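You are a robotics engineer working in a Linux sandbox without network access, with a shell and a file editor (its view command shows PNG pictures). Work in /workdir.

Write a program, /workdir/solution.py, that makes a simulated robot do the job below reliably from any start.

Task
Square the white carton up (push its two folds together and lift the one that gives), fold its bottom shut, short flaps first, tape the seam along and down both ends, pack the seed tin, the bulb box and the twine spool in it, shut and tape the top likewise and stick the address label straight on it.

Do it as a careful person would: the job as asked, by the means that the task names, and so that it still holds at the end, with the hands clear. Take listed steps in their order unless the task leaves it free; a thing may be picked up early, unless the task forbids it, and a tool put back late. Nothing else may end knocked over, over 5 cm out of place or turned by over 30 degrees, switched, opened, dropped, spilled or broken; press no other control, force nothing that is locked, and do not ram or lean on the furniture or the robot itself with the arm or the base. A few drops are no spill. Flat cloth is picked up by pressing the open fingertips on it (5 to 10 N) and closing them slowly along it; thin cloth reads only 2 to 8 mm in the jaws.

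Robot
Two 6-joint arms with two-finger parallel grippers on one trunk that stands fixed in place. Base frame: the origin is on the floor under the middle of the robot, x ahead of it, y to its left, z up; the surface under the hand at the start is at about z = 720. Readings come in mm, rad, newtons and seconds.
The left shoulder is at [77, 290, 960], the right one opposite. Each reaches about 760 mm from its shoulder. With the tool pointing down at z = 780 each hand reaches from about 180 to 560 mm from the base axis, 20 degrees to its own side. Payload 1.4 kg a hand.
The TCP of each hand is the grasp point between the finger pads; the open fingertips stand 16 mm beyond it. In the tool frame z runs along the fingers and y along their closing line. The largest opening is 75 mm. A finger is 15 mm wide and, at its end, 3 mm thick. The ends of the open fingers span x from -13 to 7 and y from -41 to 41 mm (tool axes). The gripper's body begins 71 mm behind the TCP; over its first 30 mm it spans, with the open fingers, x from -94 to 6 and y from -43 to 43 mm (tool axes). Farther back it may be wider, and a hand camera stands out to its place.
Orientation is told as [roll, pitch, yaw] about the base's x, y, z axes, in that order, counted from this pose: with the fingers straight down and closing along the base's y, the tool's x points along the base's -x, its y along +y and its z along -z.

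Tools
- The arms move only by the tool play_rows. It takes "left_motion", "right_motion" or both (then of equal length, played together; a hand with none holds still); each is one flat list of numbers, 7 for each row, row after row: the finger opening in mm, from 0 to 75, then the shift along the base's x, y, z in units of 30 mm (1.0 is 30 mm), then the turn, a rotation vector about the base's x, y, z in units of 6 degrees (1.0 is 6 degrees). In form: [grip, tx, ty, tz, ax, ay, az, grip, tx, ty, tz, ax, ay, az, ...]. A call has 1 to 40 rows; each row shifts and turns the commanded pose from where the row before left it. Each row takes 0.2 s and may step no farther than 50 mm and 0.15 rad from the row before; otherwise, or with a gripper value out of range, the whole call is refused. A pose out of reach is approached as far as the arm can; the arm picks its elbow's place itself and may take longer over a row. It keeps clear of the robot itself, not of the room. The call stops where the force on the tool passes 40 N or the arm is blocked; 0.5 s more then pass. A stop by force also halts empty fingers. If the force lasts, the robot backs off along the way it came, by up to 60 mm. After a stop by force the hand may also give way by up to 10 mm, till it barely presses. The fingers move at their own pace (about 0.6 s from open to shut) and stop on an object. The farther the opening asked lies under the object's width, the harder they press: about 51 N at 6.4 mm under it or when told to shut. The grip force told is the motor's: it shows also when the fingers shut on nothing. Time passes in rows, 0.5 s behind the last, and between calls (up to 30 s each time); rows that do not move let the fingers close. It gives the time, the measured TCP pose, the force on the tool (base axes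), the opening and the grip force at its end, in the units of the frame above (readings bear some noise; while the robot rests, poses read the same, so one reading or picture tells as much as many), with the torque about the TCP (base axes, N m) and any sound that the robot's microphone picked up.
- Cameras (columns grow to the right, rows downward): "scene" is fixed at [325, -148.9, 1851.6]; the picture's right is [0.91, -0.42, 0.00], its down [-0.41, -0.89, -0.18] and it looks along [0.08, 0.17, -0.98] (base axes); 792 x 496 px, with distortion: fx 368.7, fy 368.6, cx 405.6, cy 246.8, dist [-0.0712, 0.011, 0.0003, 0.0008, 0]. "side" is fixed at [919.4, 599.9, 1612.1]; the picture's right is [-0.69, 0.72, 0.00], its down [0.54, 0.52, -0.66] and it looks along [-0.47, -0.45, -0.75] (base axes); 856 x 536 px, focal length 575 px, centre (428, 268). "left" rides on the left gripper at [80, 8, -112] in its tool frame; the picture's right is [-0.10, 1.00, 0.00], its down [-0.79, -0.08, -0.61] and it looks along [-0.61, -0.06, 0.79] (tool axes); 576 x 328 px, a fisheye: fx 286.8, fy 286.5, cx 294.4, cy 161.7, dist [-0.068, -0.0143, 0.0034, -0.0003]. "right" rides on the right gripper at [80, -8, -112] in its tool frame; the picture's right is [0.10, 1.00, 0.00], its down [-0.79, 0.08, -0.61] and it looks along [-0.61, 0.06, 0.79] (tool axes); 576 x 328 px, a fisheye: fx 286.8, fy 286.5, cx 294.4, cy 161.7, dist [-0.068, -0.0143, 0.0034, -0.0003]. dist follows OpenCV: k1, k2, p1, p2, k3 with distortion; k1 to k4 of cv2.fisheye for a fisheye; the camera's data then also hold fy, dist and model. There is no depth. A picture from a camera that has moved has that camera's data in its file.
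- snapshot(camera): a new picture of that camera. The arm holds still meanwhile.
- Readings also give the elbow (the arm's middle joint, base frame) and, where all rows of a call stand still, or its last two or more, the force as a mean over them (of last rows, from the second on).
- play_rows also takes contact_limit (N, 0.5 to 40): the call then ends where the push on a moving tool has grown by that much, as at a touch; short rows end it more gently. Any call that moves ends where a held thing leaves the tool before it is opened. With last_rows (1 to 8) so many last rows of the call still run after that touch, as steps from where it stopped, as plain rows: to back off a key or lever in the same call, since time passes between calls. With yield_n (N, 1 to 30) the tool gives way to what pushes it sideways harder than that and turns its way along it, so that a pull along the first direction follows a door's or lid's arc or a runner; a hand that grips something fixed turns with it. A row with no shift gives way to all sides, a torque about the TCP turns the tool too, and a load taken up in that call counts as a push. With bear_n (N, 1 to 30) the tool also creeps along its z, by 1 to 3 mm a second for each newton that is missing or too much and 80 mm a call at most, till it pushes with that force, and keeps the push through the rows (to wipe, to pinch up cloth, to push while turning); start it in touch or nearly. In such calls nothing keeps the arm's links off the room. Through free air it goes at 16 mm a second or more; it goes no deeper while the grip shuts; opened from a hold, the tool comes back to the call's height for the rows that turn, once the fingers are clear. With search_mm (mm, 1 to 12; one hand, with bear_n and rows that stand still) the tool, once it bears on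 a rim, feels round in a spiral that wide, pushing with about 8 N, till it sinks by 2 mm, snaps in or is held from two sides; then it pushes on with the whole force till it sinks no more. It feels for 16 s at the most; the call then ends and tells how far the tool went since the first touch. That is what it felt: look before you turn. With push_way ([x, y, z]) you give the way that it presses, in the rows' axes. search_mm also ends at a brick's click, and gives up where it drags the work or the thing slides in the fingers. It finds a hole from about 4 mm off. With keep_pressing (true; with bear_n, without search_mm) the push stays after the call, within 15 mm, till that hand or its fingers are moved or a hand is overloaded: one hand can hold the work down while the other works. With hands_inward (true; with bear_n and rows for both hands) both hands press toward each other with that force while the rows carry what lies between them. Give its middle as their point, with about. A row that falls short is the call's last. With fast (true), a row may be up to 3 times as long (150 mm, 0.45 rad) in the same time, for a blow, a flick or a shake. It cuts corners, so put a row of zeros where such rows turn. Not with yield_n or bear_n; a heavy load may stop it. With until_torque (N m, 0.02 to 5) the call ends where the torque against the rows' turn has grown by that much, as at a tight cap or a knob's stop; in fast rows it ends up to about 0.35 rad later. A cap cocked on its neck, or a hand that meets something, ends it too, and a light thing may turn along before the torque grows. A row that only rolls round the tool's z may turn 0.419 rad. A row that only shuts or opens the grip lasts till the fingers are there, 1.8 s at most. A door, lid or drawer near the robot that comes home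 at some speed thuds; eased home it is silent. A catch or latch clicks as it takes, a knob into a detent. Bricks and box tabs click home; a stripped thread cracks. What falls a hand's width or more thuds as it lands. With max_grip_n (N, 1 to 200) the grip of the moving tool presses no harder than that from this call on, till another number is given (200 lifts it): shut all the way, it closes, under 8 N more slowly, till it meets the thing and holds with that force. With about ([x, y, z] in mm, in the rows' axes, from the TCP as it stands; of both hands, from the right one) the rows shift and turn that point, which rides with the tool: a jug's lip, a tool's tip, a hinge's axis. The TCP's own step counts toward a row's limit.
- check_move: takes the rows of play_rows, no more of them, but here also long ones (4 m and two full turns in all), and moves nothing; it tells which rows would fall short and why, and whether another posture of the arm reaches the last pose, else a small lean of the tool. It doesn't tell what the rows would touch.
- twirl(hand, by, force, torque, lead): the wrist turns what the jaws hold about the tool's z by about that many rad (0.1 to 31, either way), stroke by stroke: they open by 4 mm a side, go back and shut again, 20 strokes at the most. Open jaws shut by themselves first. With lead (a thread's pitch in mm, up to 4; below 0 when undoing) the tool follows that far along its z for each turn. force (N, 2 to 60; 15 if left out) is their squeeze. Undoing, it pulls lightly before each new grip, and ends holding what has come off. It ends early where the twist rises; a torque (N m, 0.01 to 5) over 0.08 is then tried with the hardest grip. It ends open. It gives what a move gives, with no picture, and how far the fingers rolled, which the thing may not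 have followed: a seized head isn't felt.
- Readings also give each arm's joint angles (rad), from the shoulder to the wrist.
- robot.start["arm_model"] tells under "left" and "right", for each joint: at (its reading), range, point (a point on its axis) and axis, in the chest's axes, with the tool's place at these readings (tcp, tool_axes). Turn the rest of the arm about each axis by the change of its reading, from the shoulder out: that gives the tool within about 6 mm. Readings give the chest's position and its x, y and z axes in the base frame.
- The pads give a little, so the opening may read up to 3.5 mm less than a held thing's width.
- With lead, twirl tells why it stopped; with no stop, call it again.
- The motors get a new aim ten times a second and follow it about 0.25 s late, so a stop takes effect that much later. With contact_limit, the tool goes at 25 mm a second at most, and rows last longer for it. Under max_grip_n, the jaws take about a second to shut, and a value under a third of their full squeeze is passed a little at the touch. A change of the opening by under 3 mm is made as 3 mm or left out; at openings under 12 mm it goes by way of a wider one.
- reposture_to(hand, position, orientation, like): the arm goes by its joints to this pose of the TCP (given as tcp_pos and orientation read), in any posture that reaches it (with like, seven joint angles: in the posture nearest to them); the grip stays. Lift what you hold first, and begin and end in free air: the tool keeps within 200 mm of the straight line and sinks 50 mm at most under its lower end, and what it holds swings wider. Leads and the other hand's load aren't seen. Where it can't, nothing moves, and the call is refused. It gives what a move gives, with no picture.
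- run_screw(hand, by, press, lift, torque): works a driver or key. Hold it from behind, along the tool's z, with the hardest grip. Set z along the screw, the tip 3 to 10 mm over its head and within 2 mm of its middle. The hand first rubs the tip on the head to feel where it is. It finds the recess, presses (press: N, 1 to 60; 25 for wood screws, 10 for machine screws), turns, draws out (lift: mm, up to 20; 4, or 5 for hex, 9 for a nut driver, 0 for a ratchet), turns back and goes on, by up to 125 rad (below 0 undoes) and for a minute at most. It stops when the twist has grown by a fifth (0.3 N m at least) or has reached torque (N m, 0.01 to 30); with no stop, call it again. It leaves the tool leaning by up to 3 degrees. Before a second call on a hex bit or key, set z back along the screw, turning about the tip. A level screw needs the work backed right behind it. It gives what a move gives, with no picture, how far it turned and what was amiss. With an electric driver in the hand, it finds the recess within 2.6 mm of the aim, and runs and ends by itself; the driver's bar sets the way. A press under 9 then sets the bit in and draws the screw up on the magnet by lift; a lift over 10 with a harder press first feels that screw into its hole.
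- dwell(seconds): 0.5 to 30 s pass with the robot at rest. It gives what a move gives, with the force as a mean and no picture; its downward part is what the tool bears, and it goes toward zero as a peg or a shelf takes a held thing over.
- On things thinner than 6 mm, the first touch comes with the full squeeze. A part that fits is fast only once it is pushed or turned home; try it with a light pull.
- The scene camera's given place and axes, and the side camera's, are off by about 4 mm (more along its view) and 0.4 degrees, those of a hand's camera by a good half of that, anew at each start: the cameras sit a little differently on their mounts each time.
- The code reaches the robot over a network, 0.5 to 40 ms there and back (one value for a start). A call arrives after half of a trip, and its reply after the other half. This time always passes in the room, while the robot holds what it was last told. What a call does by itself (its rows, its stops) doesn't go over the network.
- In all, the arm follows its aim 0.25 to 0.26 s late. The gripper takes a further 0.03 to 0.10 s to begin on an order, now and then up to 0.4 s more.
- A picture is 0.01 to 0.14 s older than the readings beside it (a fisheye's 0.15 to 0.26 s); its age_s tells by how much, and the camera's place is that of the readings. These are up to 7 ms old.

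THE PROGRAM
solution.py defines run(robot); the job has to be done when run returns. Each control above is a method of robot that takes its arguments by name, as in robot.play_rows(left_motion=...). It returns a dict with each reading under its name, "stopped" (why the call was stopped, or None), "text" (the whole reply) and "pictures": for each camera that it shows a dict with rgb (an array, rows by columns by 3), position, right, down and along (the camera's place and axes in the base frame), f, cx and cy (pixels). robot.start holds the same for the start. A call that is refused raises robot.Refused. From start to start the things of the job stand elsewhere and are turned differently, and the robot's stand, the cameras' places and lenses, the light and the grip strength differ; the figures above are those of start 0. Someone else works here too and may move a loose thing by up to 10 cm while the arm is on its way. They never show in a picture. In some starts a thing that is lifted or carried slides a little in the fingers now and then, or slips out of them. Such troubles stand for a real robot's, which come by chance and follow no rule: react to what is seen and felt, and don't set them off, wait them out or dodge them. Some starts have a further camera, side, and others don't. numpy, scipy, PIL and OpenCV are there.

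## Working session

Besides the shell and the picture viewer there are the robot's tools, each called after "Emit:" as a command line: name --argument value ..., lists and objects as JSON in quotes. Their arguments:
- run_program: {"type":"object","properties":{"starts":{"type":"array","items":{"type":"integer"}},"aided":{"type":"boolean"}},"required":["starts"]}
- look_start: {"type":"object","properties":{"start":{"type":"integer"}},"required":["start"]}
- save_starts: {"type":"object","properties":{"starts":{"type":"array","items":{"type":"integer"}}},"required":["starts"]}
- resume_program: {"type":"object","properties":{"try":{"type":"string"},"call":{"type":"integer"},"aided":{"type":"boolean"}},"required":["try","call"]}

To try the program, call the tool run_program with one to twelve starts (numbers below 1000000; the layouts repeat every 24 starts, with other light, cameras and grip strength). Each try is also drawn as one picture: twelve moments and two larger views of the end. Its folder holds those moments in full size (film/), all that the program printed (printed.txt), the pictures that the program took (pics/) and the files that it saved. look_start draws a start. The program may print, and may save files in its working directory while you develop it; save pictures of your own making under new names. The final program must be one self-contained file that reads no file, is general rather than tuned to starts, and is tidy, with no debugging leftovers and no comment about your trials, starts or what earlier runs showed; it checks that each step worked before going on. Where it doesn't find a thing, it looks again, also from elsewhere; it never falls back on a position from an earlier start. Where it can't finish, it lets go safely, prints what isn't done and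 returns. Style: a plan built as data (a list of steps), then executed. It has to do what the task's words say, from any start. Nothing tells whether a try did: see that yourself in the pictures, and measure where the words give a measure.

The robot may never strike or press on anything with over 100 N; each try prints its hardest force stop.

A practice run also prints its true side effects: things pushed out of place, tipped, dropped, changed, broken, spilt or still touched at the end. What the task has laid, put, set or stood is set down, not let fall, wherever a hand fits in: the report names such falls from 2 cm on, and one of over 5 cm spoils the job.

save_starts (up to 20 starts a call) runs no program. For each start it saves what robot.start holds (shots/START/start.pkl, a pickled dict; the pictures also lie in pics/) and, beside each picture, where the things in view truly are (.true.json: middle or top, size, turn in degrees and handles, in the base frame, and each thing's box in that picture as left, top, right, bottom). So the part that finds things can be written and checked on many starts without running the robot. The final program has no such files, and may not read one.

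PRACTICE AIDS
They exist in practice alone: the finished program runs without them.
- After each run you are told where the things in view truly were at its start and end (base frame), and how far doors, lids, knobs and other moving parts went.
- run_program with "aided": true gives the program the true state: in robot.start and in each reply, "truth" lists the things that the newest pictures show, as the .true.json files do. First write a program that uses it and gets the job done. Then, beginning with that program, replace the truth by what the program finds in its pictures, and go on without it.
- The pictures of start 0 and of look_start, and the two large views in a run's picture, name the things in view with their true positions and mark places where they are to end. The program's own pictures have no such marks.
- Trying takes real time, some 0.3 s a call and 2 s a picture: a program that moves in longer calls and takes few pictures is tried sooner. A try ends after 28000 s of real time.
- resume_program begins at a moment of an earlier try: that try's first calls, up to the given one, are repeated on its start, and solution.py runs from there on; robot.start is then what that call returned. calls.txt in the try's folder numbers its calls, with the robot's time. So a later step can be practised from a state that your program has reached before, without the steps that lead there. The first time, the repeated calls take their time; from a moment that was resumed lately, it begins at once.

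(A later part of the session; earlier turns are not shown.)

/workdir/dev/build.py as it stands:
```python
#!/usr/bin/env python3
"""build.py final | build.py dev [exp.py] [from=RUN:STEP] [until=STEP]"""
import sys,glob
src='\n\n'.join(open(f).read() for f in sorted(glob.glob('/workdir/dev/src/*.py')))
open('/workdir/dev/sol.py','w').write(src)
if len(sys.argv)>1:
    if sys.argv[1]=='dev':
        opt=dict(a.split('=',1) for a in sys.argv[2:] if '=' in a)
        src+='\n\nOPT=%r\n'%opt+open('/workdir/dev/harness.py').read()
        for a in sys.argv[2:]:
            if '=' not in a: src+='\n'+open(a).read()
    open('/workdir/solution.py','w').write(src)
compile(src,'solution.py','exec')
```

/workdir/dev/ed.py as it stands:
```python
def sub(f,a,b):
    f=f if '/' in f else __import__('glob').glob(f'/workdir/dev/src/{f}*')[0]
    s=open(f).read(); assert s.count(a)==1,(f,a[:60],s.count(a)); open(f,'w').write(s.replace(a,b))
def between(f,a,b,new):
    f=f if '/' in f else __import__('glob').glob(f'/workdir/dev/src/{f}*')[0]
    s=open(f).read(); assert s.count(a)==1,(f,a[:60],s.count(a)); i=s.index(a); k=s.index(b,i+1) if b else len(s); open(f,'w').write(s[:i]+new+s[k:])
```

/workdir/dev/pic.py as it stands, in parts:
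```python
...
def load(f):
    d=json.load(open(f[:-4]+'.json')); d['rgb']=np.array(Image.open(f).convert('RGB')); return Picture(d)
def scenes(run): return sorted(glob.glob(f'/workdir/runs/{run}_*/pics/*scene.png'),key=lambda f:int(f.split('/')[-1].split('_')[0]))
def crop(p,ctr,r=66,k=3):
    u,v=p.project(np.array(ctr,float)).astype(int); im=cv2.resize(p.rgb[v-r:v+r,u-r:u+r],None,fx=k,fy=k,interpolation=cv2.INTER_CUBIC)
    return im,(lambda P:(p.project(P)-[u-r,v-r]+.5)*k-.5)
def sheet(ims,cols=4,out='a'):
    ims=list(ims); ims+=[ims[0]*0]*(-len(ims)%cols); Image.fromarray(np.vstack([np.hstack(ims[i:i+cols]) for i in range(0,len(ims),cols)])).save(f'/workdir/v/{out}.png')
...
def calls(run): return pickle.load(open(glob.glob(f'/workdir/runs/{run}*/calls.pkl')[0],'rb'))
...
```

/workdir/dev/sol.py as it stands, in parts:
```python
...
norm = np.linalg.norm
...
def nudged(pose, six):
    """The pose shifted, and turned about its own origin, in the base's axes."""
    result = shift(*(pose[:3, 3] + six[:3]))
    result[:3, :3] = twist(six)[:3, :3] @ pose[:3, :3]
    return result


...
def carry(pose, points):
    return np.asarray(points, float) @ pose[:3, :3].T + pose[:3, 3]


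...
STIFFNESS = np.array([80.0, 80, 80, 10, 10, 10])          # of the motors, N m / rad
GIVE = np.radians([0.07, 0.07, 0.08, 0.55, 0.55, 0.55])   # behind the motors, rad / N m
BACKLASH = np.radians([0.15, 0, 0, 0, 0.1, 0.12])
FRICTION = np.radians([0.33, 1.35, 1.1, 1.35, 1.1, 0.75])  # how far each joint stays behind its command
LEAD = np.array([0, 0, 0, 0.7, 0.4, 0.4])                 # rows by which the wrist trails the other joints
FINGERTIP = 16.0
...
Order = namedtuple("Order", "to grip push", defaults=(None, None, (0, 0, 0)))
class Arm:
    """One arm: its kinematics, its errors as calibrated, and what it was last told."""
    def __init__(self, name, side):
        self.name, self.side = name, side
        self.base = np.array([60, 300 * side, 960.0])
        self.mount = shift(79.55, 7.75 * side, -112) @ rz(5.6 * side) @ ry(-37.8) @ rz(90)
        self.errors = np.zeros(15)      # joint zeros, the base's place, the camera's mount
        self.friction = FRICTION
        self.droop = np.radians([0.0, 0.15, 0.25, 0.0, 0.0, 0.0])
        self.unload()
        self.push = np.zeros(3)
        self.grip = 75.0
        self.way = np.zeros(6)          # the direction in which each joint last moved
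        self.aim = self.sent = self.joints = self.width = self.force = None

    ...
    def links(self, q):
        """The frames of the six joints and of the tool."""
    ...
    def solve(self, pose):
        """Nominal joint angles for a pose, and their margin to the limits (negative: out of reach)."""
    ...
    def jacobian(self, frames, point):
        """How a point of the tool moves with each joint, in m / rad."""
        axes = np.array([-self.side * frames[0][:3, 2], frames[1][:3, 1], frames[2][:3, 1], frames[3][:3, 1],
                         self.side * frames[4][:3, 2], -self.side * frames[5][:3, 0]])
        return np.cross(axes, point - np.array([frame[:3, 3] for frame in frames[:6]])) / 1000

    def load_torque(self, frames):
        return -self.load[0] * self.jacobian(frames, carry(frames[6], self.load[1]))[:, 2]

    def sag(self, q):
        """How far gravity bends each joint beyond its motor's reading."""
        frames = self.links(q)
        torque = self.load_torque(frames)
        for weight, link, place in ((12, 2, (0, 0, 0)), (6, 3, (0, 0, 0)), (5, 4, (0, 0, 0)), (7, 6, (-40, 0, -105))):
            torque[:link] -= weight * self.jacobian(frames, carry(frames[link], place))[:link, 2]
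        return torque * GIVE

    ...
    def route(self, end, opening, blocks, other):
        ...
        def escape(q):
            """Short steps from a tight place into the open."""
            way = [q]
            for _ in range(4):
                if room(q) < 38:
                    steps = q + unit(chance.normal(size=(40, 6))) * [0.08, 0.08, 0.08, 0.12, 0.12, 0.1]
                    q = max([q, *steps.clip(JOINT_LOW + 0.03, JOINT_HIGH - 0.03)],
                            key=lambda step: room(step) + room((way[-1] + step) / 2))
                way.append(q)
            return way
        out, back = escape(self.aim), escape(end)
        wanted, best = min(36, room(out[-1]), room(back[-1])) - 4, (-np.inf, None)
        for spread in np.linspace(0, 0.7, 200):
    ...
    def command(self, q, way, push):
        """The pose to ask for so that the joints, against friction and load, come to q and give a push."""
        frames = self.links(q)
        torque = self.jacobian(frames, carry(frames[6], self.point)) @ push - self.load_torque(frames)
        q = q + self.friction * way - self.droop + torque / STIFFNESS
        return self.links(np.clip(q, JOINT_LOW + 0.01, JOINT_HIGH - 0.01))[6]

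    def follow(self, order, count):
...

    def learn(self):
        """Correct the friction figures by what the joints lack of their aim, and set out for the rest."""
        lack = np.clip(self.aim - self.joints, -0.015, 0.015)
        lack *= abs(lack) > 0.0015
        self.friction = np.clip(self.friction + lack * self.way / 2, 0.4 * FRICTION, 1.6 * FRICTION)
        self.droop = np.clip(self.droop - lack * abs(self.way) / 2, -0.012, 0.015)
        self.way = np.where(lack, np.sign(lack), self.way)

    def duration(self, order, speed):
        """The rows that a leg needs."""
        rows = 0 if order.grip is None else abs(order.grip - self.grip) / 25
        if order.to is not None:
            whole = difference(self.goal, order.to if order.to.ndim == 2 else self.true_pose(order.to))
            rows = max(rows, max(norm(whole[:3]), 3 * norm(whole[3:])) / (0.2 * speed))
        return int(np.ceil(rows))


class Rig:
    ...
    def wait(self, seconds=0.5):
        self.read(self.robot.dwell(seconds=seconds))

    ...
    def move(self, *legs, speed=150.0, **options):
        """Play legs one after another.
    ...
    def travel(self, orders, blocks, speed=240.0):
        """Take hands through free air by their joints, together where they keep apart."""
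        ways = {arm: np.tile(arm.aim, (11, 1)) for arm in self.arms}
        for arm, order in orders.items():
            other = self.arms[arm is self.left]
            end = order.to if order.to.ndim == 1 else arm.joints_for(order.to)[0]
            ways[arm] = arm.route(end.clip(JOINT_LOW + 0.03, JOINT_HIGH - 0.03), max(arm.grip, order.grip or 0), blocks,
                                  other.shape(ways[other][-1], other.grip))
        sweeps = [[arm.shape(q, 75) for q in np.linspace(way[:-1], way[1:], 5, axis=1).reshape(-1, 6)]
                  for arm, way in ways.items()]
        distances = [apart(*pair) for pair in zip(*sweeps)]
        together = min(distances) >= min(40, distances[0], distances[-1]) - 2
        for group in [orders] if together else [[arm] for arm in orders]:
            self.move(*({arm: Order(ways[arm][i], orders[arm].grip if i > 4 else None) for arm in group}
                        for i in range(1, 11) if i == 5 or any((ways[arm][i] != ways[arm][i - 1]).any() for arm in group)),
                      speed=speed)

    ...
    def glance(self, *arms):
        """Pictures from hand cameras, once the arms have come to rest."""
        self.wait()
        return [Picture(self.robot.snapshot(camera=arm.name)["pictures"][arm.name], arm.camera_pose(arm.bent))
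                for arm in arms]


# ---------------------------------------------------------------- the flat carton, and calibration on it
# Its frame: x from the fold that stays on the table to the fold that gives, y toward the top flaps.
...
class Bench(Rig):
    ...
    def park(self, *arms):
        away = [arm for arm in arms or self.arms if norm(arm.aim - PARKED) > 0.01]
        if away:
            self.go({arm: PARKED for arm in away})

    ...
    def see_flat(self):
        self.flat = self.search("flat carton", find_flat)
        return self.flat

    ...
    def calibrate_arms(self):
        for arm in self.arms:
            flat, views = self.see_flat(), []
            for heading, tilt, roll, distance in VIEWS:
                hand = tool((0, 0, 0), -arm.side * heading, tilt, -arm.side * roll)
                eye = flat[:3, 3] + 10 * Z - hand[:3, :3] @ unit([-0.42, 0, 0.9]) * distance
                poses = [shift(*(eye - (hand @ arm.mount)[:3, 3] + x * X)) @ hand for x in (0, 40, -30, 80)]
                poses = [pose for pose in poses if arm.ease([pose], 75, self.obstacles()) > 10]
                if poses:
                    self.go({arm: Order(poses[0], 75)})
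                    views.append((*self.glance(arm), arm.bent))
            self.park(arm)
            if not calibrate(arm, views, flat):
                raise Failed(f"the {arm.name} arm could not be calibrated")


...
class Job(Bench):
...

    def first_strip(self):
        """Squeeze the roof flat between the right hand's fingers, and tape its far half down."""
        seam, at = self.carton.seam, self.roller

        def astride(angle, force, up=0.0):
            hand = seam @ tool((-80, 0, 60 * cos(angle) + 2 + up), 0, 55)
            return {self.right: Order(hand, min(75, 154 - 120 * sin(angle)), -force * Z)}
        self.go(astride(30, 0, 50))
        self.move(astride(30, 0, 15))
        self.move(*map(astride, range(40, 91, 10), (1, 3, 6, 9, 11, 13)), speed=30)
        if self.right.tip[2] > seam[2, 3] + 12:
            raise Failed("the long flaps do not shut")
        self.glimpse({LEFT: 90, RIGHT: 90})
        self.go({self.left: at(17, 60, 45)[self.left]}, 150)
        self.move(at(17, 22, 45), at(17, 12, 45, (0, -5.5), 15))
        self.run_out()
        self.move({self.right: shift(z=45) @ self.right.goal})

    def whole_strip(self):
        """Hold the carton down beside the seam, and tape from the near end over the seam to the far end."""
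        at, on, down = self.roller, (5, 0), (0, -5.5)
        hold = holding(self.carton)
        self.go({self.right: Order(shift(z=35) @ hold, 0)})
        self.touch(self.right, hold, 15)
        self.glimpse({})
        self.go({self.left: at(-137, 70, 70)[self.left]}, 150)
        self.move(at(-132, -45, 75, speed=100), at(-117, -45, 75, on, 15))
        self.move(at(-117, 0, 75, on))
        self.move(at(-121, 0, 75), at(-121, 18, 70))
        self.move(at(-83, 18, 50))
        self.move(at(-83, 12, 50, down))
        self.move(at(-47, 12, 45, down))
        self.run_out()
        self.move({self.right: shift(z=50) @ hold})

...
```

View /workdir/v/a.png

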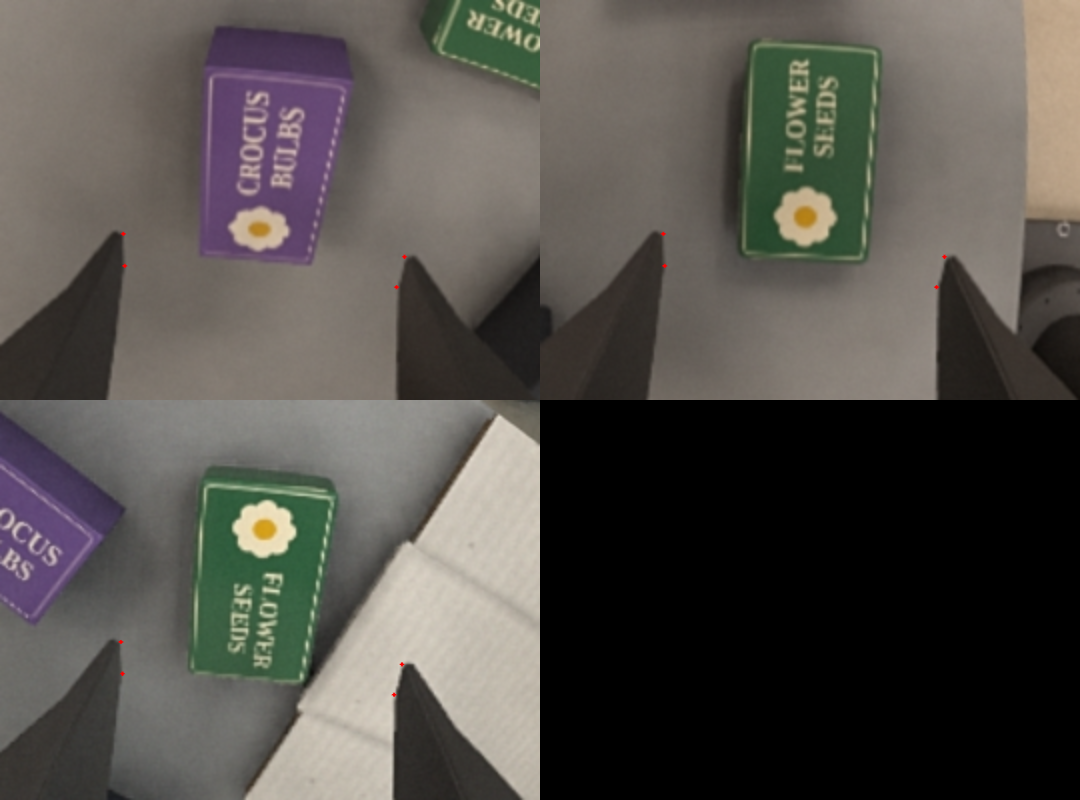

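```bash
cd /workdir; cat > dev/t3.py <<'EOF'
from pic import *
import matplotlib
EOF
python3 -c "import matplotlib" 2>&1 | tail -1
cat > dev/jd.py <<'EOF'
from pic import *
def joint_data(run):
    """per arm: list of dict(n, cmd path (rows x 6), start joints, end joints, dt)"""
    out={}
    for a in (Arm('left',1),Arm('right',-1)):
        sent=None; L=[]; q=None; t=0
        for n,name,k,r in calls(run):
            if name=='snapshot': continue
            q1=np.delete(r[a.name+'_joint angles'],2); path=None
            if name=='reposture_to' and k['hand']==a.name: sent=a.links(np.delete(k['like'],2))[6]
            elif sent is not None:
                path=[a.solve(sent)[0]]
                for row in np.reshape(k.get(a.name+'_motion',[]),(-1,7)):
                    sent=nudged(sent,np.r_[row[1:4]*30,row[4:]*6]); path.append(a.solve(sent)[0])
                L.append(dict(n=n,name=name,path=np.array(path),q0=q,q1=q1,dt=r['time_s']-t,g=a.sag(q1)/GIVE,F=r[a.name+'_ft_force']))
            q=q1; t=r['time_s']
        out[a.name]=L
    return out
def names(run):
    return {int(l.split()[0]):' '.join(l.split()[2:4]) for l in open(glob.glob(f'/workdir/runs/{run}*/trace.txt')[0]) if l[0].isdigit()}
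EOF
cat > dev/t3.py <<'EOF'
from jd import *
np.set_printoptions(precision=2)
D=joint_data('079_start9'); N=names('079_start9')
for d in D['right']:
    if 269<=d['n']<=275 or 65<=d['n']<=72:
        print(d['n'],N.get(d['n'],d['name']),len(d['path'])-1,round(d['dt'],1),'moved',np.degrees(d['q1']-d['q0']).round(1),'off',np.degrees(d['path'][-1]-d['q1']))
        if d['n']==275: print(np.degrees(d['path']-d['q0']))
EOF
cd dev; python3 t3.py | ./sq
```

```text
ModuleNotFoundError: No module named 'matplotlib'
65 pick 5 11 3.0 moved [34.3 59.7 -42 -6.5 -7.8 -21.1] off [0.15 1.41 -1.61 0.51 -1.03 0.78]
66 dwell 0 1.0 moved [0 0 0.2 0 0 0.2] off [0.15 1.41 -1.38 0.51 -1.03 0.61]
68 close_on 3 5 1.6 moved [1.2 10.3 -6.3 -3.8 0.8 2] off [0.36 1.72 -1.73 0.95 0.84 0.79]
69 dwell 0 1.0 moved [0 0 0.2 0 0.1 0.1] off [0.36 1.72 -1.56 0.95 0.72 0.73]
70 close_on 4 2 1.0 moved [0 0.4 0.5 1.1 0.4 0] off [0.36 1.84 -1.25 0.66 -1.08 0.73]
71 dwell 0 1.0 moved [0 0 0 0 0.1 0] off [0.36 1.84 -1.25 0.66 0.96 0.73]
72 close_on 4 2 0.9 moved [0 0.1 0.4 0.4 0.2 0.1] off [0.36 1.85 0.75 -1.24 0.63 0.79]
269 pick 5 22 10.8 moved [62.9 53.4 -23.1 0.2 15.7 -75.7] off [0.08 1.67 -1.97 1.49 0.76 -1.09]
270 dwell 0 1.0 moved [0.1 0 0 0 0 0.2] off [0.02 1.67 -1.97 1.49 0.76 0.86]
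272 close_on 3 5 1.7 moved [0 5.6 7.2 -12.3 0 -1.4] off [0.3 1.64 0.25 -1.16 0.85 0.98]
273 dwell 0 1.0 moved [0 0.1 0 0.6 0 0.1] off [0.3 1.53 0.25 0.58 0.85 0.86]
274 close_on 4 2 1.0 moved [0.1 0.3 0.7 0.4 0.1 0] off [0.18 -1.47 -1.11 0.63 0.86 0.98]
275 close_on 5 5 1.5 moved [-1.2 3 1.6 -5.6 1.2 -2] off [-1.09 3.46 0.66 -2.38 0.25 0.88]
[[0.18 -1.47 -1.11 0.63 0.86 0.98]
 [0.48 1.55 0.4 0.61 0.86 0.98]
 [0.93 2.71 1.01 -3.8 0.9 -1.64]
 [-1.39 3.91 1.52 -5.65 0.92 -2.12]
 [-1.84 5.18 1.94 -7.46 0.94 -2.6]
 [-2.3 6.49 2.26 -8 0.95 -2.88]]
```

```bash
cd /workdir; sed -i 's|s/-0\\b/0/g|s/-0\\([] ]\\)/0\\1/g|' dev/sq; cat > dev/t3.py <<'EOF'
from jd import *
np.set_printoptions(precision=2)
for run in ('079_start9','079_start0','079_start22'):
  D=joint_data(run); N=names(run)
  for arm in D:
    print(run,arm)
    for j in range(6):
        A=[];b=[]
        for d in D[arm]:
            p=np.degrees(d['path'][:,j]); nm=N.get(d['n'],'')
            if len(p)<6: continue
            T=Arm(arm,1 if arm=='left' else -1).links(d['q1'])[6]
            free=nm.split()[0] in('calibrate_arms','pick') or nm in('grip_short_flaps 1','roll_flap 8','roll_flap 13','slide 7','slide 11','take_gun 2','release_short_flaps 4','close_on 3','fold_short_flaps 14','turn_over 7') or abs(T[1,3])>500
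            s=p[-1]-p[-4]
            if not free or abs(s)<.6 or (np.diff(p[-4:])*s<0).any() or abs(np.degrees(d['q1']-d['q0'])[j])<.5: continue
            w=np.sign(s); g=d['g'][j]
            A.append([w,1,w*abs(g),g,s/3]); b.append(p[-1]-np.degrees(d['q1'][j]))
        A=np.array(A);b=np.array(b)
        f=lambda cols:(x:=least_squares(lambda x:np.r_[A[:,cols]@x-b,.02*x],np.zeros(len(cols)),loss='soft_l1',f_scale=.2).x,np.std(A[:,cols]@x-b).round(2))
        print(' j',j+1,len(b),*f([0,1]),'|',*f([0,1,2,3,4]),'g',A[:,3].min().round(1),A[:,3].max().round(1))
EOF
cd dev; python3 t3.py | ./sq
```

```text
079_start9 leftTraceback (most recent call last):
  File "/workdir/dev/t3.py", line 13, in <module>
    free=nm.split()[0] in('calibrate_arms','pick') or nm in('grip_short_flaps 1','roll_flap 8','roll_flap 13','slide 7','slide 11','take_gun 2','release_short_flaps 4','close_on 3','fold_short_flaps 14','turn_over 7') or abs(T[1,3])>500
         ~~~~~~~~~~^^^
IndexError: list index out of range
```

```bash
cd /workdir/dev; sed -i "s/nm=N.get(d\['n'\],'')/nm=N.get(d['n'],'?')/" t3.py; python3 t3.py | ./sq
```

```text
079_start9 left
 j 1 36 [0.3 -0.05] 0.17 | [0.34 -0.05 0 0 -0.01] 0.17 g -0.0 -0.0
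 j 2 48 [1.2 0.09] 0.69 | [0.59 0.07 0.13 -0.03 -0.12] 0.5 g 3.0 10.5
 j 3 39 [1.06 -0.4] 0.4 | [-0.31 -0.87 0.26 0.09 0.07] 0.34 g 3.6 5.4
 j 4 42 [1.67 0.25] 0.6 | [1.32 0.04 -0.13 0.34 0.24] 0.52 g -0.2 0.9
 j 5 31 [1.44 -0.21] 0.82 | [1.04 -0.1 0.19 -0.22 0.27] 0.72 g -0.4 0.3
 j 6 32 [1.05 0.03] 0.51 | [0.68 0.03 -2.38 1.89 0.21] 0.17 g -0.0 0.0
079_start9 right
 j 1 34 [0.2 -0.04] 0.17 | [0.33 -0.06 0 0 -0.04] 0.15 g 0.0 0.0
 j 2 36 [1.29 0.25] 0.35 | [1.3 0.67 0.02 -0.07 -0.01] 0.26 g 2.9 11.3
 j 3 39 [1.32 -0.14] 0.39 | [0.38 -1.93 0.2 0.37 0] 0.32 g 3.7 5.3
 j 4 34 [1.33 -0.25] 0.57 | [0.82 -0.02 -0.08 -0.32 0.25] 0.33 g -0.1 1.3
 j 5 28 [1.15 -0.16] 0.44 | [0.75 -0.11 0.26 0.42 0.27] 0.21 g -0.2 0.3
 j 6 29 [1.13 0.09] 0.34 | [0.78 0.06 5.3 -4.36 0.15] 0.22 g -0.0 0.0
079_start0 left
 j 1 24 [0.24 -0.13] 0.25 | [0.18 -0.11 0 0 0.02] 0.24 g -0.0 -0.0
 j 2 26 [1.49 -0.14] 0.53 | [0.53 0.07 0.11 -0.04 0.03] 0.37 g 3.0 11.9
 j 3 24 [1.17 -0.33] 0.67 | [-1.5 -1.05 0.54 0.15 0.05] 0.62 g 3.8 5.5
 j 4 21 [1.83 -0.36] 0.61 | [1.09 -0.59 -0.04 0.78 0.25] 0.4 g 0.1 0.9
 j 5 19 [1.43 -0.24] 0.58 | [0.96 -0.18 0.76 0.52 0.24] 0.46 g -0.4 0.3
 j 6 17 [1.24 -0.25] 0.64 | [0.87 -0.11 10.02 2.64 0.14] 0.5 g -0.0 0.0
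079_start0 right
 j 1 17 [0.49 -0.15] 0.23 | [0.45 -0.14 0 0 0.01] 0.23 g 0.0 0.0
 j 2 18 [1.05 0.03] 0.48 | [0.28 0.04 0.15 -0.05 -0.03] 0.28 g 3.0 10.5
 j 3 17 [1.19 -0.03] 0.37 | [0.36 -0.14 0.16 0.02 0.03] 0.36 g 3.8 5.1
 j 4 19 [1.54 -0.16] 0.67 | [0.79 0.05 0.55 -0.49 0.23] 0.23 g -0.1 1.1
 j 5 17 [1.2 0] 0.35 | [0.83 -0.05 1.12 0.61 0.19] 0.16 g -0.4 0.3
 j 6 17 [1.26 -0.06] 0.43 | [0.9 0.01 0.01 -3.25 0.19] 0.21 g -0.0 0.0
079_start22 left
 j 1 24 [0.32 -0.14] 0.27 | [0.27 -0.14 0 0 0.02] 0.27 g -0.0 -0.0
 j 2 23 [1.28 -0.24] 0.62 | [1.7 1.58 -0.03 -0.21 0.08] 0.5 g 3.1 11.1
 j 3 24 [1.2 0] 0.74 | [-0.32 -1.13 0.28 0.22 0.07] 0.73 g 3.9 5.4
 j 4 23 [1.57 -0.24] 0.67 | [1.14 -0.9 -0.1 1.35 0.22] 0.49 g 0.0 1.0
 j 5 17 [1.36 -0.17] 0.79 | [0.73 -0.15 1.04 0.29 0.32] 0.53 g -0.4 0.3
 j 6 20 [1.07 -0.18] 0.43 | [0.61 -0.13 7.9 5.52 0.21] 0.22 g -0.0 0.0
079_start22 right
 j 1 17 [0.28 -0.05] 0.17 | [0.24 -0.05 0 0 0.01] 0.16 g 0.0 0.0
 j 2 16 [1.3 0.23] 0.59 | [-0.1 -0.21 0.22 0 -0.03] 0.29 g 3.0 11.5
 j 3 16 [0.78 -0.06] 0.45 | [1.67 -2.77 -0.25 0.54 0.11] 0.35 g 3.8 5.5
 j 4 14 [2.07 -0.31] 0.56 | [1.91 -0.39 -0.72 0.33 0.19] 0.31 g -0.2 0.9
 j 5 16 [1.6 0.08] 0.4 | [1.1 -0.04 0.39 -0.09 0.21] 0.24 g -0.4 0.3
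 j 6 18 [1.05 -0.11] 0.45 | [0.65 -0.07 3.65 8.72 0.21] 0.16 g -0.0 0.0
```

```bash
cd /workdir/dev; cat > t3.py <<'EOF'
from jd import *
np.set_printoptions(precision=2)
R={}
for run in ('079_start9','079_start0','079_start22','079_start13'):
  D=joint_data(run); N=names(run)
  for arm in D:
    a=Arm(arm,1 if arm=='left' else -1); line=[]
    for j in range(6):
        A=[];b=[];ns=[]
        for d in D[arm]:
            p=np.degrees(d['path'][:,j]); nm=N.get(d['n'],'?')
            if len(p)<4: continue
            T=a.links(d['q1'])[6]
            free=nm.split()[0] in('calibrate_arms','pick') or nm in('grip_short_flaps 1','grip_short_flaps 2','roll_flap 8','roll_flap 9','roll_flap 13','slide 7','slide 11','take_gun 2','release_short_flaps 4','close_on 3','fold_short_flaps 14','fold_short_flaps 15','turn_over 7') or abs(T[1,3])>500 and T[0,3]<260
            s=p[-1]-p[-3]
            if not free or abs(s)<.5 or (np.diff(p[-4:])*s<0).any() or abs(np.degrees(d['q1']-d['q0'])[j])<1: continue
            w=np.sign(s); g=d['g'][j]
            A.append([w,w*abs(g),1,g,(p[-1]-p[-4])/3]); b.append(p[-1]-np.degrees(d['q1'][j])); ns.append((d['n'],nm))
        A=np.array(A);b=np.array(b)
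        x=least_squares(lambda x:np.r_[A@x-b,[.05,.3,.3,.5,.05]*x],np.zeros(5),loss='soft_l1',f_scale=.1).x; r=b-A@x
        R.setdefault(j,[]).append(np.r_[x,1.48*np.median(abs(r)),np.percentile(abs(r),90)])
        if run=='079_start9' and arm=='left' and j in(1,3):
            for k in np.argsort(-abs(r))[:6]: print(j+1,ns[k],A[k],b[k].round(2),r[k].round(2))
for j in R: print('j',j+1); print(np.array(R[j]))
EOF
python3 t3.py | ./sq
```

```text
2 (33, 'calibrate_arms 9') [-1 -3.9 1 3.9 -3.14] -1.49 -0.74
2 (155, 'roll_flap 9') [1 10.81 1 10.81 1.49] 2.2 0.66
2 (246, 'slide 11') [-1 -7.08 1 7.08 -0.85] -0.92 0.59
2 (154, 'roll_flap 8') [1 10.03 1 10.03 1.13] 2.03 0.53
2 (265, 'release_short_flaps 4') [-1 -6.95 1 6.95 -5] -1.51 -0.51
2 (141, 'release_short_flaps 4') [-1 -8.04 1 8.04 -2.83] -0.94 0.49
4 (168, 'fold_short_flaps 14') [1 0.65 1 0.65 1.41] 2.73 0.92
4 (154, 'roll_flap 8') [1 0.65 1 0.65 0.6] 2.34 0.71
4 (159, 'roll_flap 8') [1 0.52 1 0.52 1.35] 2.33 0.58
4 (155, 'roll_flap 9') [-1 -0.66 1 0.66 -0.78] -0.51 0.55
4 (36, 'calibrate_arms 11') [1 0.63 1 0.63 4.78] 2.09 -0.5
4 (15, 'calibrate_arms 9') [-1 -0.49 1 0.49 -8] -3.23 -0.47
j 1
[[0.43 0 -0.05 0 -0.03 0.13 0.29]
 [0.31 0 -0.05 0 -0.04 0.17 0.24]
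 [0.33 0 -0.16 0 -0.01 0.21 0.39]
 [0.44 0 -0.16 0 0.01 0.17 0.37]
 [0.36 0 -0.15 0 0 0.25 0.46]
 [0.22 0 -0.04 0 0.01 0.2 0.24]
 [0.34 0 -0.31 0 -0.01 0.13 0.54]
 [0.66 0 -0.04 0 -0.08 0.08 0.5]]
j 2
[[0.48 0.14 -0.05 -0.02 -0.12 0.27 0.49]
 [0.84 0.06 0.15 -0.01 -0.01 0.24 0.43]
 [0.31 0.14 0.04 -0.04 0.06 0.32 0.48]
 [0.33 0.14 0.15 -0.06 -0.01 0.2 0.46]
 [0.35 0.12 0.04 -0.07 0.02 0.24 0.69]
 [0 0.21 -0.1 -0.02 -0.04 0.23 0.42]
 [0.43 0.16 -0.39 0.02 -0.1 0.12 0.29]
 [0.23 0.13 0.18 -0.04 0.06 0.06 0.11]]
j 3
[[0.37 0.18 0.68 -0.24 -0.01 0.31 0.48]
 [-0.64 0.43 -0.4 0.05 -0.02 0.23 0.5]
 [0.04 0.24 -0.37 0.01 0.01 0.27 0.56]
 [0.29 0.17 0.02 -0.02 0.03 0.15 0.52]
 [1.76 -0.08 0.35 -0.02 -0.09 0.47 1.03]
 [0.11 0.13 0 -0.05 0.05 0.35 0.82]
 [2.09 -0.21 0.01 -0.02 0 0.18 0.39]
 [0.97 -0.03 -1.03 0.2 0.04 0.12 0.3]]
j 4
[[1.08 0.15 0.15 0.24 0.23 0.3 0.51]
 [0.72 -0.14 0.24 -0.66 0.29 0.25 0.73]
 [0.76 0.4 -0.14 0.16 0.25 0.37 0.51]
 [0.53 0.76 0.01 -0.21 0.28 0.22 0.34]
 [1.17 0.07 -0.78 1.04 0.17 0.23 0.73]
 [1.39 -0.2 -0.13 0.08 0.26 0.31 0.44]
 [1 -0.04 -0.08 -0.42 0.24 0.19 0.34]
 [0.58 0.18 0.11 0 0.27 0.14 0.49]]
j 5
[[1.03 0.13 -0.11 0 0.27 0.3 0.28]
 [0.78 0.06 -0.11 0.11 0.27 0.18 0.36]
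 [0.88 0.28 -0.07 0.02 0.28 0.2 0.25]
 [0.89 0.4 -0.03 0.04 0.19 0.12 0.24]
 [0.74 0.27 -0.1 0.07 0.33 0.19 0.29]
 [0.99 0.12 -0.15 -0.07 0.22 0.21 0.44]
 [0.72 0.45 -0.17 -0.13 0.31 0.06 0.17]
 [1.09 0.18 -0.06 0.04 0.26 0.04 0.32]]
j 6
[[0.7 -0.02 0.04 0.01 0.19 0.21 0.27]
 [0.67 0.04 0.01 -0.01 0.18 0.19 0.42]
 [0.91 0.03 -0.15 0 0.16 0.18 0.27]
 [0.88 0.01 0.01 -0.01 0.19 0.19 0.27]
 [0.62 0.02 -0.1 0 0.22 0.22 0.38]
 [0.66 -0.01 -0.05 0.02 0.22 0.15 0.32]
 [0.59 0.01 -0.27 0 0.21 0.07 0.32]
 [0.67 0 0.02 0 0.2 0.13 0.26]]
```

```bash
cd /workdir/dev; cat > t3.py <<'EOF'
from jd import *
np.set_printoptions(precision=2)
F0=np.array([.35,.35,.35,.9,.88,.7]); F1=np.array([0,.135,.16,.2,.2,0]); V=np.array([0,0,0,.25,.27,.2])
for run in ('079_start9',):
  D=joint_data(run); N=names(run)
  for arm in ['left']:
    a=Arm(arm,1 if arm=='left' else -1)
    for d in D[arm]:
        p=np.degrees(d['path']); nm=N.get(d['n'],'?'); T=a.links(d['q1'])[6]
        if len(p)>3: w=np.where(abs(p[-1]-p[-4])>.5,np.sign(p[-1]-p[-4]),np.nan); v=(p[-1]-p[-4])/3; last=nm
        if (last.startswith('calib') and d['name']=='dwell') or (abs(T[1,3])>500 and T[0,3]<260 and len(p)>3):
            print(d['n'],np.degrees(d['q1']).round(),np.nan_to_num(w).astype(int),(p[-1]-np.degrees(d['q1'])-w*(F0+F1*abs(d['g']))-V*v*(len(p)>3)).round(1))
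EOF
python3 t3.py | ./sq
```

```text
Traceback (most recent call last):
  File "/workdir/dev/t3.py", line 11, in <module>
    if (last.startswith('calib') and d['name']=='dwell') or (abs(T[1,3])>500 and T[0,3]<260 and len(p)>3):
        ^^^^
NameError: name 'last' is not defined. Did you mean: 'list'?
```

```bash
cd /workdir/dev; sed -i "s/^F0=/last='';F0=/" t3.py; python3 t3.py | ./sq | sed 's/nan/_/g'
```

```text
13 [3 38 81 61 50 -87] [1 1 -1 1 -1 -1] [-0.1 -0.2 -0.3 0.4 -0.2 -0.5]
16 [22 16 111 28 70 -74] [1 -1 1 -1 1 1] [-0.2 -0.1 -0.1 -0.3 0.5 -0.2]
19 [56 14 135 -12 130 -89] [1 0 1 -1 1 -1] [0.2 _ -0.2 -0.6 0.6 0.1]
22 [69 48 86 40 145 -87] [1 1 -1 1 1 -1] [-0.3 -2.1 1.3 0.1 0.4 0.1]
25 [58 46 63 64 119 62] [-1 -1 -1 1 -1 1] [0 -0.4 0.4 -0.3 -0.1 -0.1]
28 [38 36 62 71 86 38] [-1 -1 0 1 -1 -1] [0.4 -0.1 _ 0.2 -0.5 0]
31 [5 32 89 52 40 83] [-1 -1 1 -1 -1 1] [0.1 -0.3 -0.1 -0.4 -0.4 -0.3]
34 [17 0 153 -20 56 92] [1 -1 1 -1 1 1] [0 -0.2 -0.4 -0.7 0 0.1]
36 [-57 -15 112 54 90 1] [-1 -1 -1 1 1 -1] [-0.1 0.1 -0.2 -0.1 -0.2 0.1]
39 [-57 -15 111 55 90 0] [-1 -1 -1 1 1 -1] [0 0.1 0 0 0.4 0.1]
42 [-57 -15 111 55 90 0] [-1 -1 -1 1 1 -1] [0 0.1 0.2 0 0.4 0.1]
45 [-57 -15 111 55 90 0] [-1 -1 -1 1 1 -1] [0 0.1 0.2 0 0.4 0.1]
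48 [-57 -15 111 55 90 0] [-1 -1 -1 1 1 -1] [0 0.2 0.2 0 0.3 0.1]
51 [-57 -15 111 55 90 0] [-1 -1 -1 1 1 -1] [0.1 0.2 0.4 0 0.3 0.1]
54 [-57 -15 111 55 90 0] [-1 -1 -1 1 1 -1] [0.1 0.2 0.4 0 0.3 0.1]
57 [-57 -15 111 55 90 0] [-1 -1 -1 1 1 -1] [0.1 0.2 0.6 0 0.3 0.1]
60 [-57 -15 111 55 90 0] [-1 -1 -1 1 1 -1] [0.1 0.2 0.6 -0.1 0.3 0.1]
63 [-57 -15 111 55 90 0] [-1 -1 -1 1 1 -1] [0.1 0.2 0.6 -0.1 0.2 0.1]
66 [-57 -15 111 55 90 0] [-1 -1 -1 1 1 -1] [0.1 0.3 0.7 -0.1 0.2 0.1]
69 [-57 -15 111 55 90 0] [-1 -1 -1 1 1 -1] [0.1 0.3 0.7 -0.1 0.2 0.1]
71 [-57 -15 111 55 90 0] [-1 -1 -1 1 1 -1] [0.1 0.3 0.7 -0.1 0.2 0.1]
82 [-57 -15 111 55 90 0] [-1 -1 -1 1 1 -1] [0.1 0.3 0.9 -0.2 0.2 0.1]
84 [-57 -15 111 55 90 0] [-1 -1 -1 1 1 -1] [0.1 0.3 0.9 -0.2 0.2 0.1]
85 [-58 -15 111 55 90 0] [-1 -1 -1 1 1 -1] [0.2 0.3 1 -0.2 0 0.1]
98 [-57 -15 112 54 90 -1] [-1 -1 1 0 1 1] [-0.1 0.1 -0.4 _ 0.3 0]
105 [-57 -15 112 54 90 0] [-1 -1 1 1 1 1] [-0.1 0.2 -0.4 0.3 0 0]
111 [-58 -15 112 54 90 0] [-1 -1 1 1 1 1] [0.2 0.1 -0.3 0.2 0 0.1]
126 [-57 -15 112 54 91 0] [-1 -1 -1 1 -1 1] [-0.3 0 -0.2 0.3 -0.5 -0.2]
142 [-58 -15 112 54 90 0] [-1 -1 1 -1 0 -1] [0.1 0.3 -0.8 0 _ -0.1]
152 [-58 -15 112 53 90 0] [-1 -1 1 0 1 1] [0.2 0.2 -0.6 _ -0.2 0]
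164 [-57 -15 112 54 90 0] [-1 -1 1 -1 1 1] [-0.2 0.2 -0.9 0.1 -0.3 -0.2]
179 [-57 -15 112 54 90 0] [-1 -1 1 0 0 1] [-0.3 0.1 -0.7 _ _ 0]
193 [-57 -15 112 54 90 0] [-1 -1 1 1 1 1] [-0.1 0.2 -0.9 0.8 -0.2 -0.1]
239 [-58 -15 112 54 90 0] [-1 -1 1 0 1 -1] [0.2 -0.3 -0.3 _ 0.2 0.3]
247 [-58 -15 112 54 90 0] [-1 -1 1 1 1 1] [0.1 0.2 -0.6 0.6 0.1 0.2]
256 [-58 -15 112 54 90 -1] [-1 -1 -1 1 1 1] [0.1 -0.2 -0.3 0.4 0.2 0]
266 [-58 -15 112 54 90 0] [-1 -1 1 1 -1 -1] [0.1 0 -0.5 0.5 -0.4 0.4]
```

```bash
cd /workdir/dev
python3 - <<'EOF'
from ed import *
sub('20','''FRICTION = np.radians([0.33, 1.35, 1.1, 1.35, 1.1, 0.75])  # how far each joint stays behind its command
''','''FRICTION = np.radians([0.35, 0.35, 0.35, 0.85, 0.85, 0.7])  # how far each joint stays behind its command
GEARING = np.radians([0.14, 0.135, 0.16, 0.4, 0.4, 0.4])  # how much farther for each N m that it bears
DROOP = np.radians([0.1, 0.2, 0.2, 0.05, 0.1, 0.05])
''')
sub('20','''        self.droop = np.radians([0.0, 0.15, 0.25, 0.0, 0.0, 0.0])
''','''        self.trim = np.zeros((2, 6))    # friction and bias beyond the usual, at the present place
''')
sub('20','''        torque = self.jacobian(frames, carry(frames[6], self.point)) @ push - self.load_torque(frames)
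        q = q + self.friction * way - self.droop + torque / STIFFNESS
''','''        torque = self.jacobian(frames, carry(frames[6], self.point)) @ push
        friction = self.friction + self.trim[0] + GEARING * abs(torque - self.sag(q) / GIVE)
        q = q + friction * way + self.trim[1] - DROOP + (torque - self.load_torque(frames)) / STIFFNESS
''')
between('20','    def learn(self):','    def duration','''    def learn(self):
        """Trim the commands by what the joints lack of their aim, and set out for the rest."""
        lack = np.clip(self.aim - self.joints, -0.015, 0.015)
        lack *= abs(lack) > 0.0015
        self.trim = np.clip(self.trim + [lack * self.way / 2, lack * abs(self.way) / 2], -0.012, 0.012)
        self.way = np.where(lack, np.sign(lack), self.way)

''')
sub('20','''            other = self.arms[arm is self.left]
''','''            other, arm.trim = self.arms[arm is self.left], np.zeros((2, 6))
''')
sub('20','''        for _ in range(4):
            off = [arm for arm in arms if norm(arm.lag) > within]
            if off:
                self.wait()
                for arm in off:
                    arm.learn()
                self.move({arm: Order() for arm in off})
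''','''        for _ in range(4):
            self.wait()
            off = [arm for arm in arms if norm(arm.lag) > within]
            if not off:
                return
            for arm in off:
                arm.learn()
            self.move({arm: Order() for arm in off})
''')
sub('50','''            flat, views = self.see_flat(), []
''','''            flat, views, stuck = self.see_flat(), [], np.zeros(6)
''')
sub('50','''arm.bent))
            self.park(arm)
''','''arm.bent))
                    stuck += np.clip(arm.aim - arm.joints, -0.01, 0.01) * arm.way
            arm.friction = arm.friction + stuck / (len(views) + 4)
            self.park(arm)
''')
EOF
cat > t2.py <<'EOF'
from pic import *
fs=scenes('079_start9'); print([f.split('/')[-1][:3] for f in fs])
ims=[]
for f in fs[-12:-6]:
    p=load(f); ims.append(crop(p,(450,30,880),62,2.6)[0])
sheet(ims,3)
EOF
python3 build.py; python3 t2.py
```

```text
[]Traceback (most recent call last):
  File "/workdir/dev/t2.py", line 6, in <module>
    sheet(ims,3)
    ~~~~~^^^^^^^
  File "/workdir/dev/pic.py", line 11, in sheet
    ims=list(ims); ims+=[ims[0]*0]*(-len(ims)%cols); Image.fromarray(np.vstack([np.hstack(ims[i:i+cols]) for i in range(0,len(ims),cols)])).save(f'/workdir/v/{out}.png')
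                         ~~~^^^
IndexError: list index out of range
```

View /workdir/v/a.png

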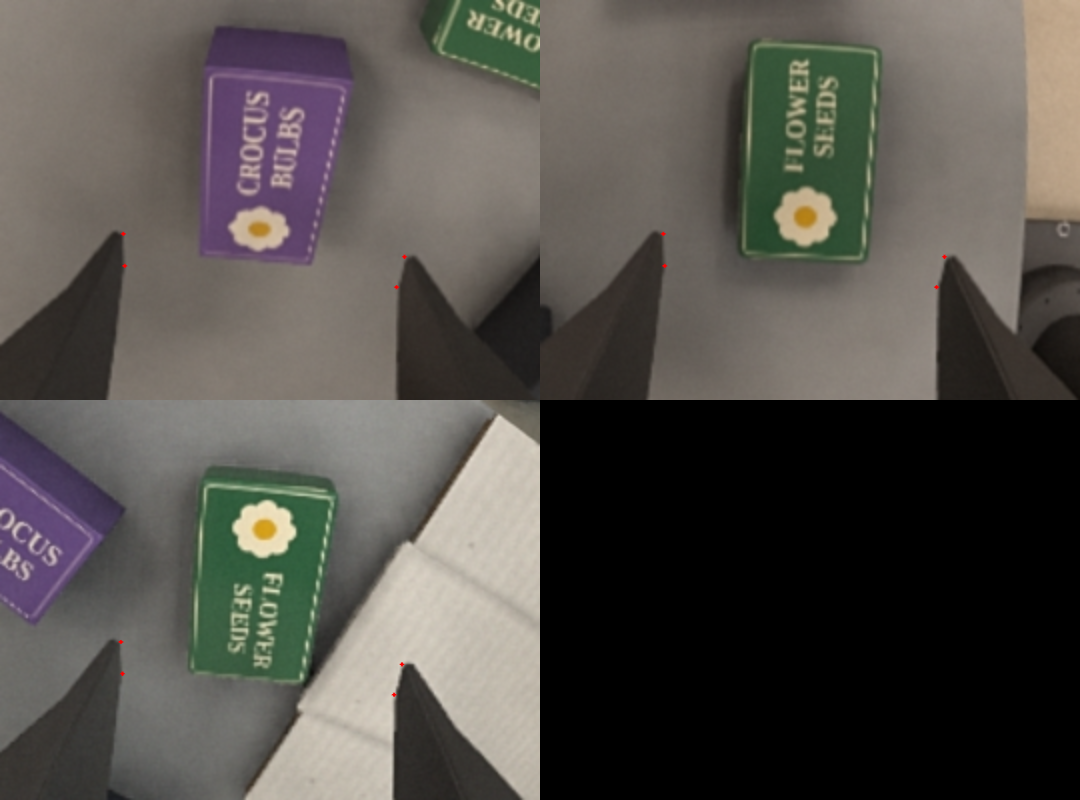

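```bash
cd /workdir/dev; sed -i "s|runs/{run}_\*/pics/\*scene|runs/{run}*/pics/*scene|" pic.py; python3 t2.py && sed -n '/first_strip/,/set_down/p' ../runs/079_start9/trace.txt | ./sq | tr '\n' ' ' | sed "s/\['heard: //g; s/whole_strip/ws/g; s/first_strip/fs/g; s/run_out/ro/g"
```

```text
['000', '003', '004', '005', '006', '007', '008', '009', '011', '043', '075', '096', '098', '101', '118', '126', '133', '135', '151', '154', '171', '173', '182', '196', '198', '212', '214', '222', '227', '229', '235', '239', '253', '276', '278', '284', '286', '293', '295', '303', '304', '313']
203 495s fs 7 r [410 -30 995] lag[1 1 5] w75 204 496s fs 8 r [407 -31 956] lag[3 2 9] w75 205 500s fs 9 r [410 -28 895] lag[0 -2 3] w35 207 508s fs 13 l [469 47 945] lag[-1 2 1] w22  rip'] 208 511s fs 14 l [470 50 900] lag[-3 -1 -2] w22  rip, rip'] 209 515s ro 3 l [516 111 898] lag[4 3 -1] w22 210 517s ro 4 l [534 132 899] lag[1 0 1] w22 211 519s ro 5 l [535 132 881] lag[0 0 -2] w22 212 520s ro 6 l [520 120 880] lag[10 7 -1] w22  snap, rip'] 213 522s ro 7 l [523 121 838] lag[7 6 -7] w22 214 526s ro 9 l [529 122 844] lag[1 5 -10] w22  snap'] 215 530s ro 10 l [561 160 958] lag[-5 -2 8] w22 216 531s fs 16 r [406 -29 945] lag[4 -1 -2] w35 217 535s ws 4 r [469 -45 931] lag[1 -1 1] w0 218 538s touch 2 r [469 -48 897] lag[2 2 0] w0 220 545s ws 7 l [370 -67 951] lag[-1 -3 5] w22 221 548s ws 8 l [387 -47 836] lag[-6 -7 4] w22  rip'] 222 550s ws 9 l [384 -42 875] lag[-3 -12 10] w22 223 552s ws 10 l [378 -54 896] lag[1 -3 8] w22 224 556s ws 11 l [407 -26 902] lag[-4 -2 1] w22  rip'] 225 557s ws 12 l [406 -29 900] lag[-3 1 -2] w22  rip'] 226 559s ws 13 l [425 -4 899] lag[2 4 -2] w22  rip, rip, rip, rip'] 227 565s ro 3 l [517 111 898] lag[3 3 -1] w22 228 567s ro 4 l [532 131 898] lag[2 0 2] w22 229 568s ro 5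 l [536 133 882] lag[-2 -2 -3] w22 230 570s ro 6 l [526 125 880] lag[5 1 0] w22 231 572s ro 7 l [526 125 835] lag[5 2 -5] w22  snap'] 232 576s ro 9 l [529 129 834] lag[1 -3 0] w22 233 580s ro 10 l [560 159 956] lag[-4 -2 9] w22 234 581s ws 15 r [474 -48 944] lag[-3 2 4] w0 235 586s set_down 2 l [380 508 796] lag[3 2 2] w22 
```

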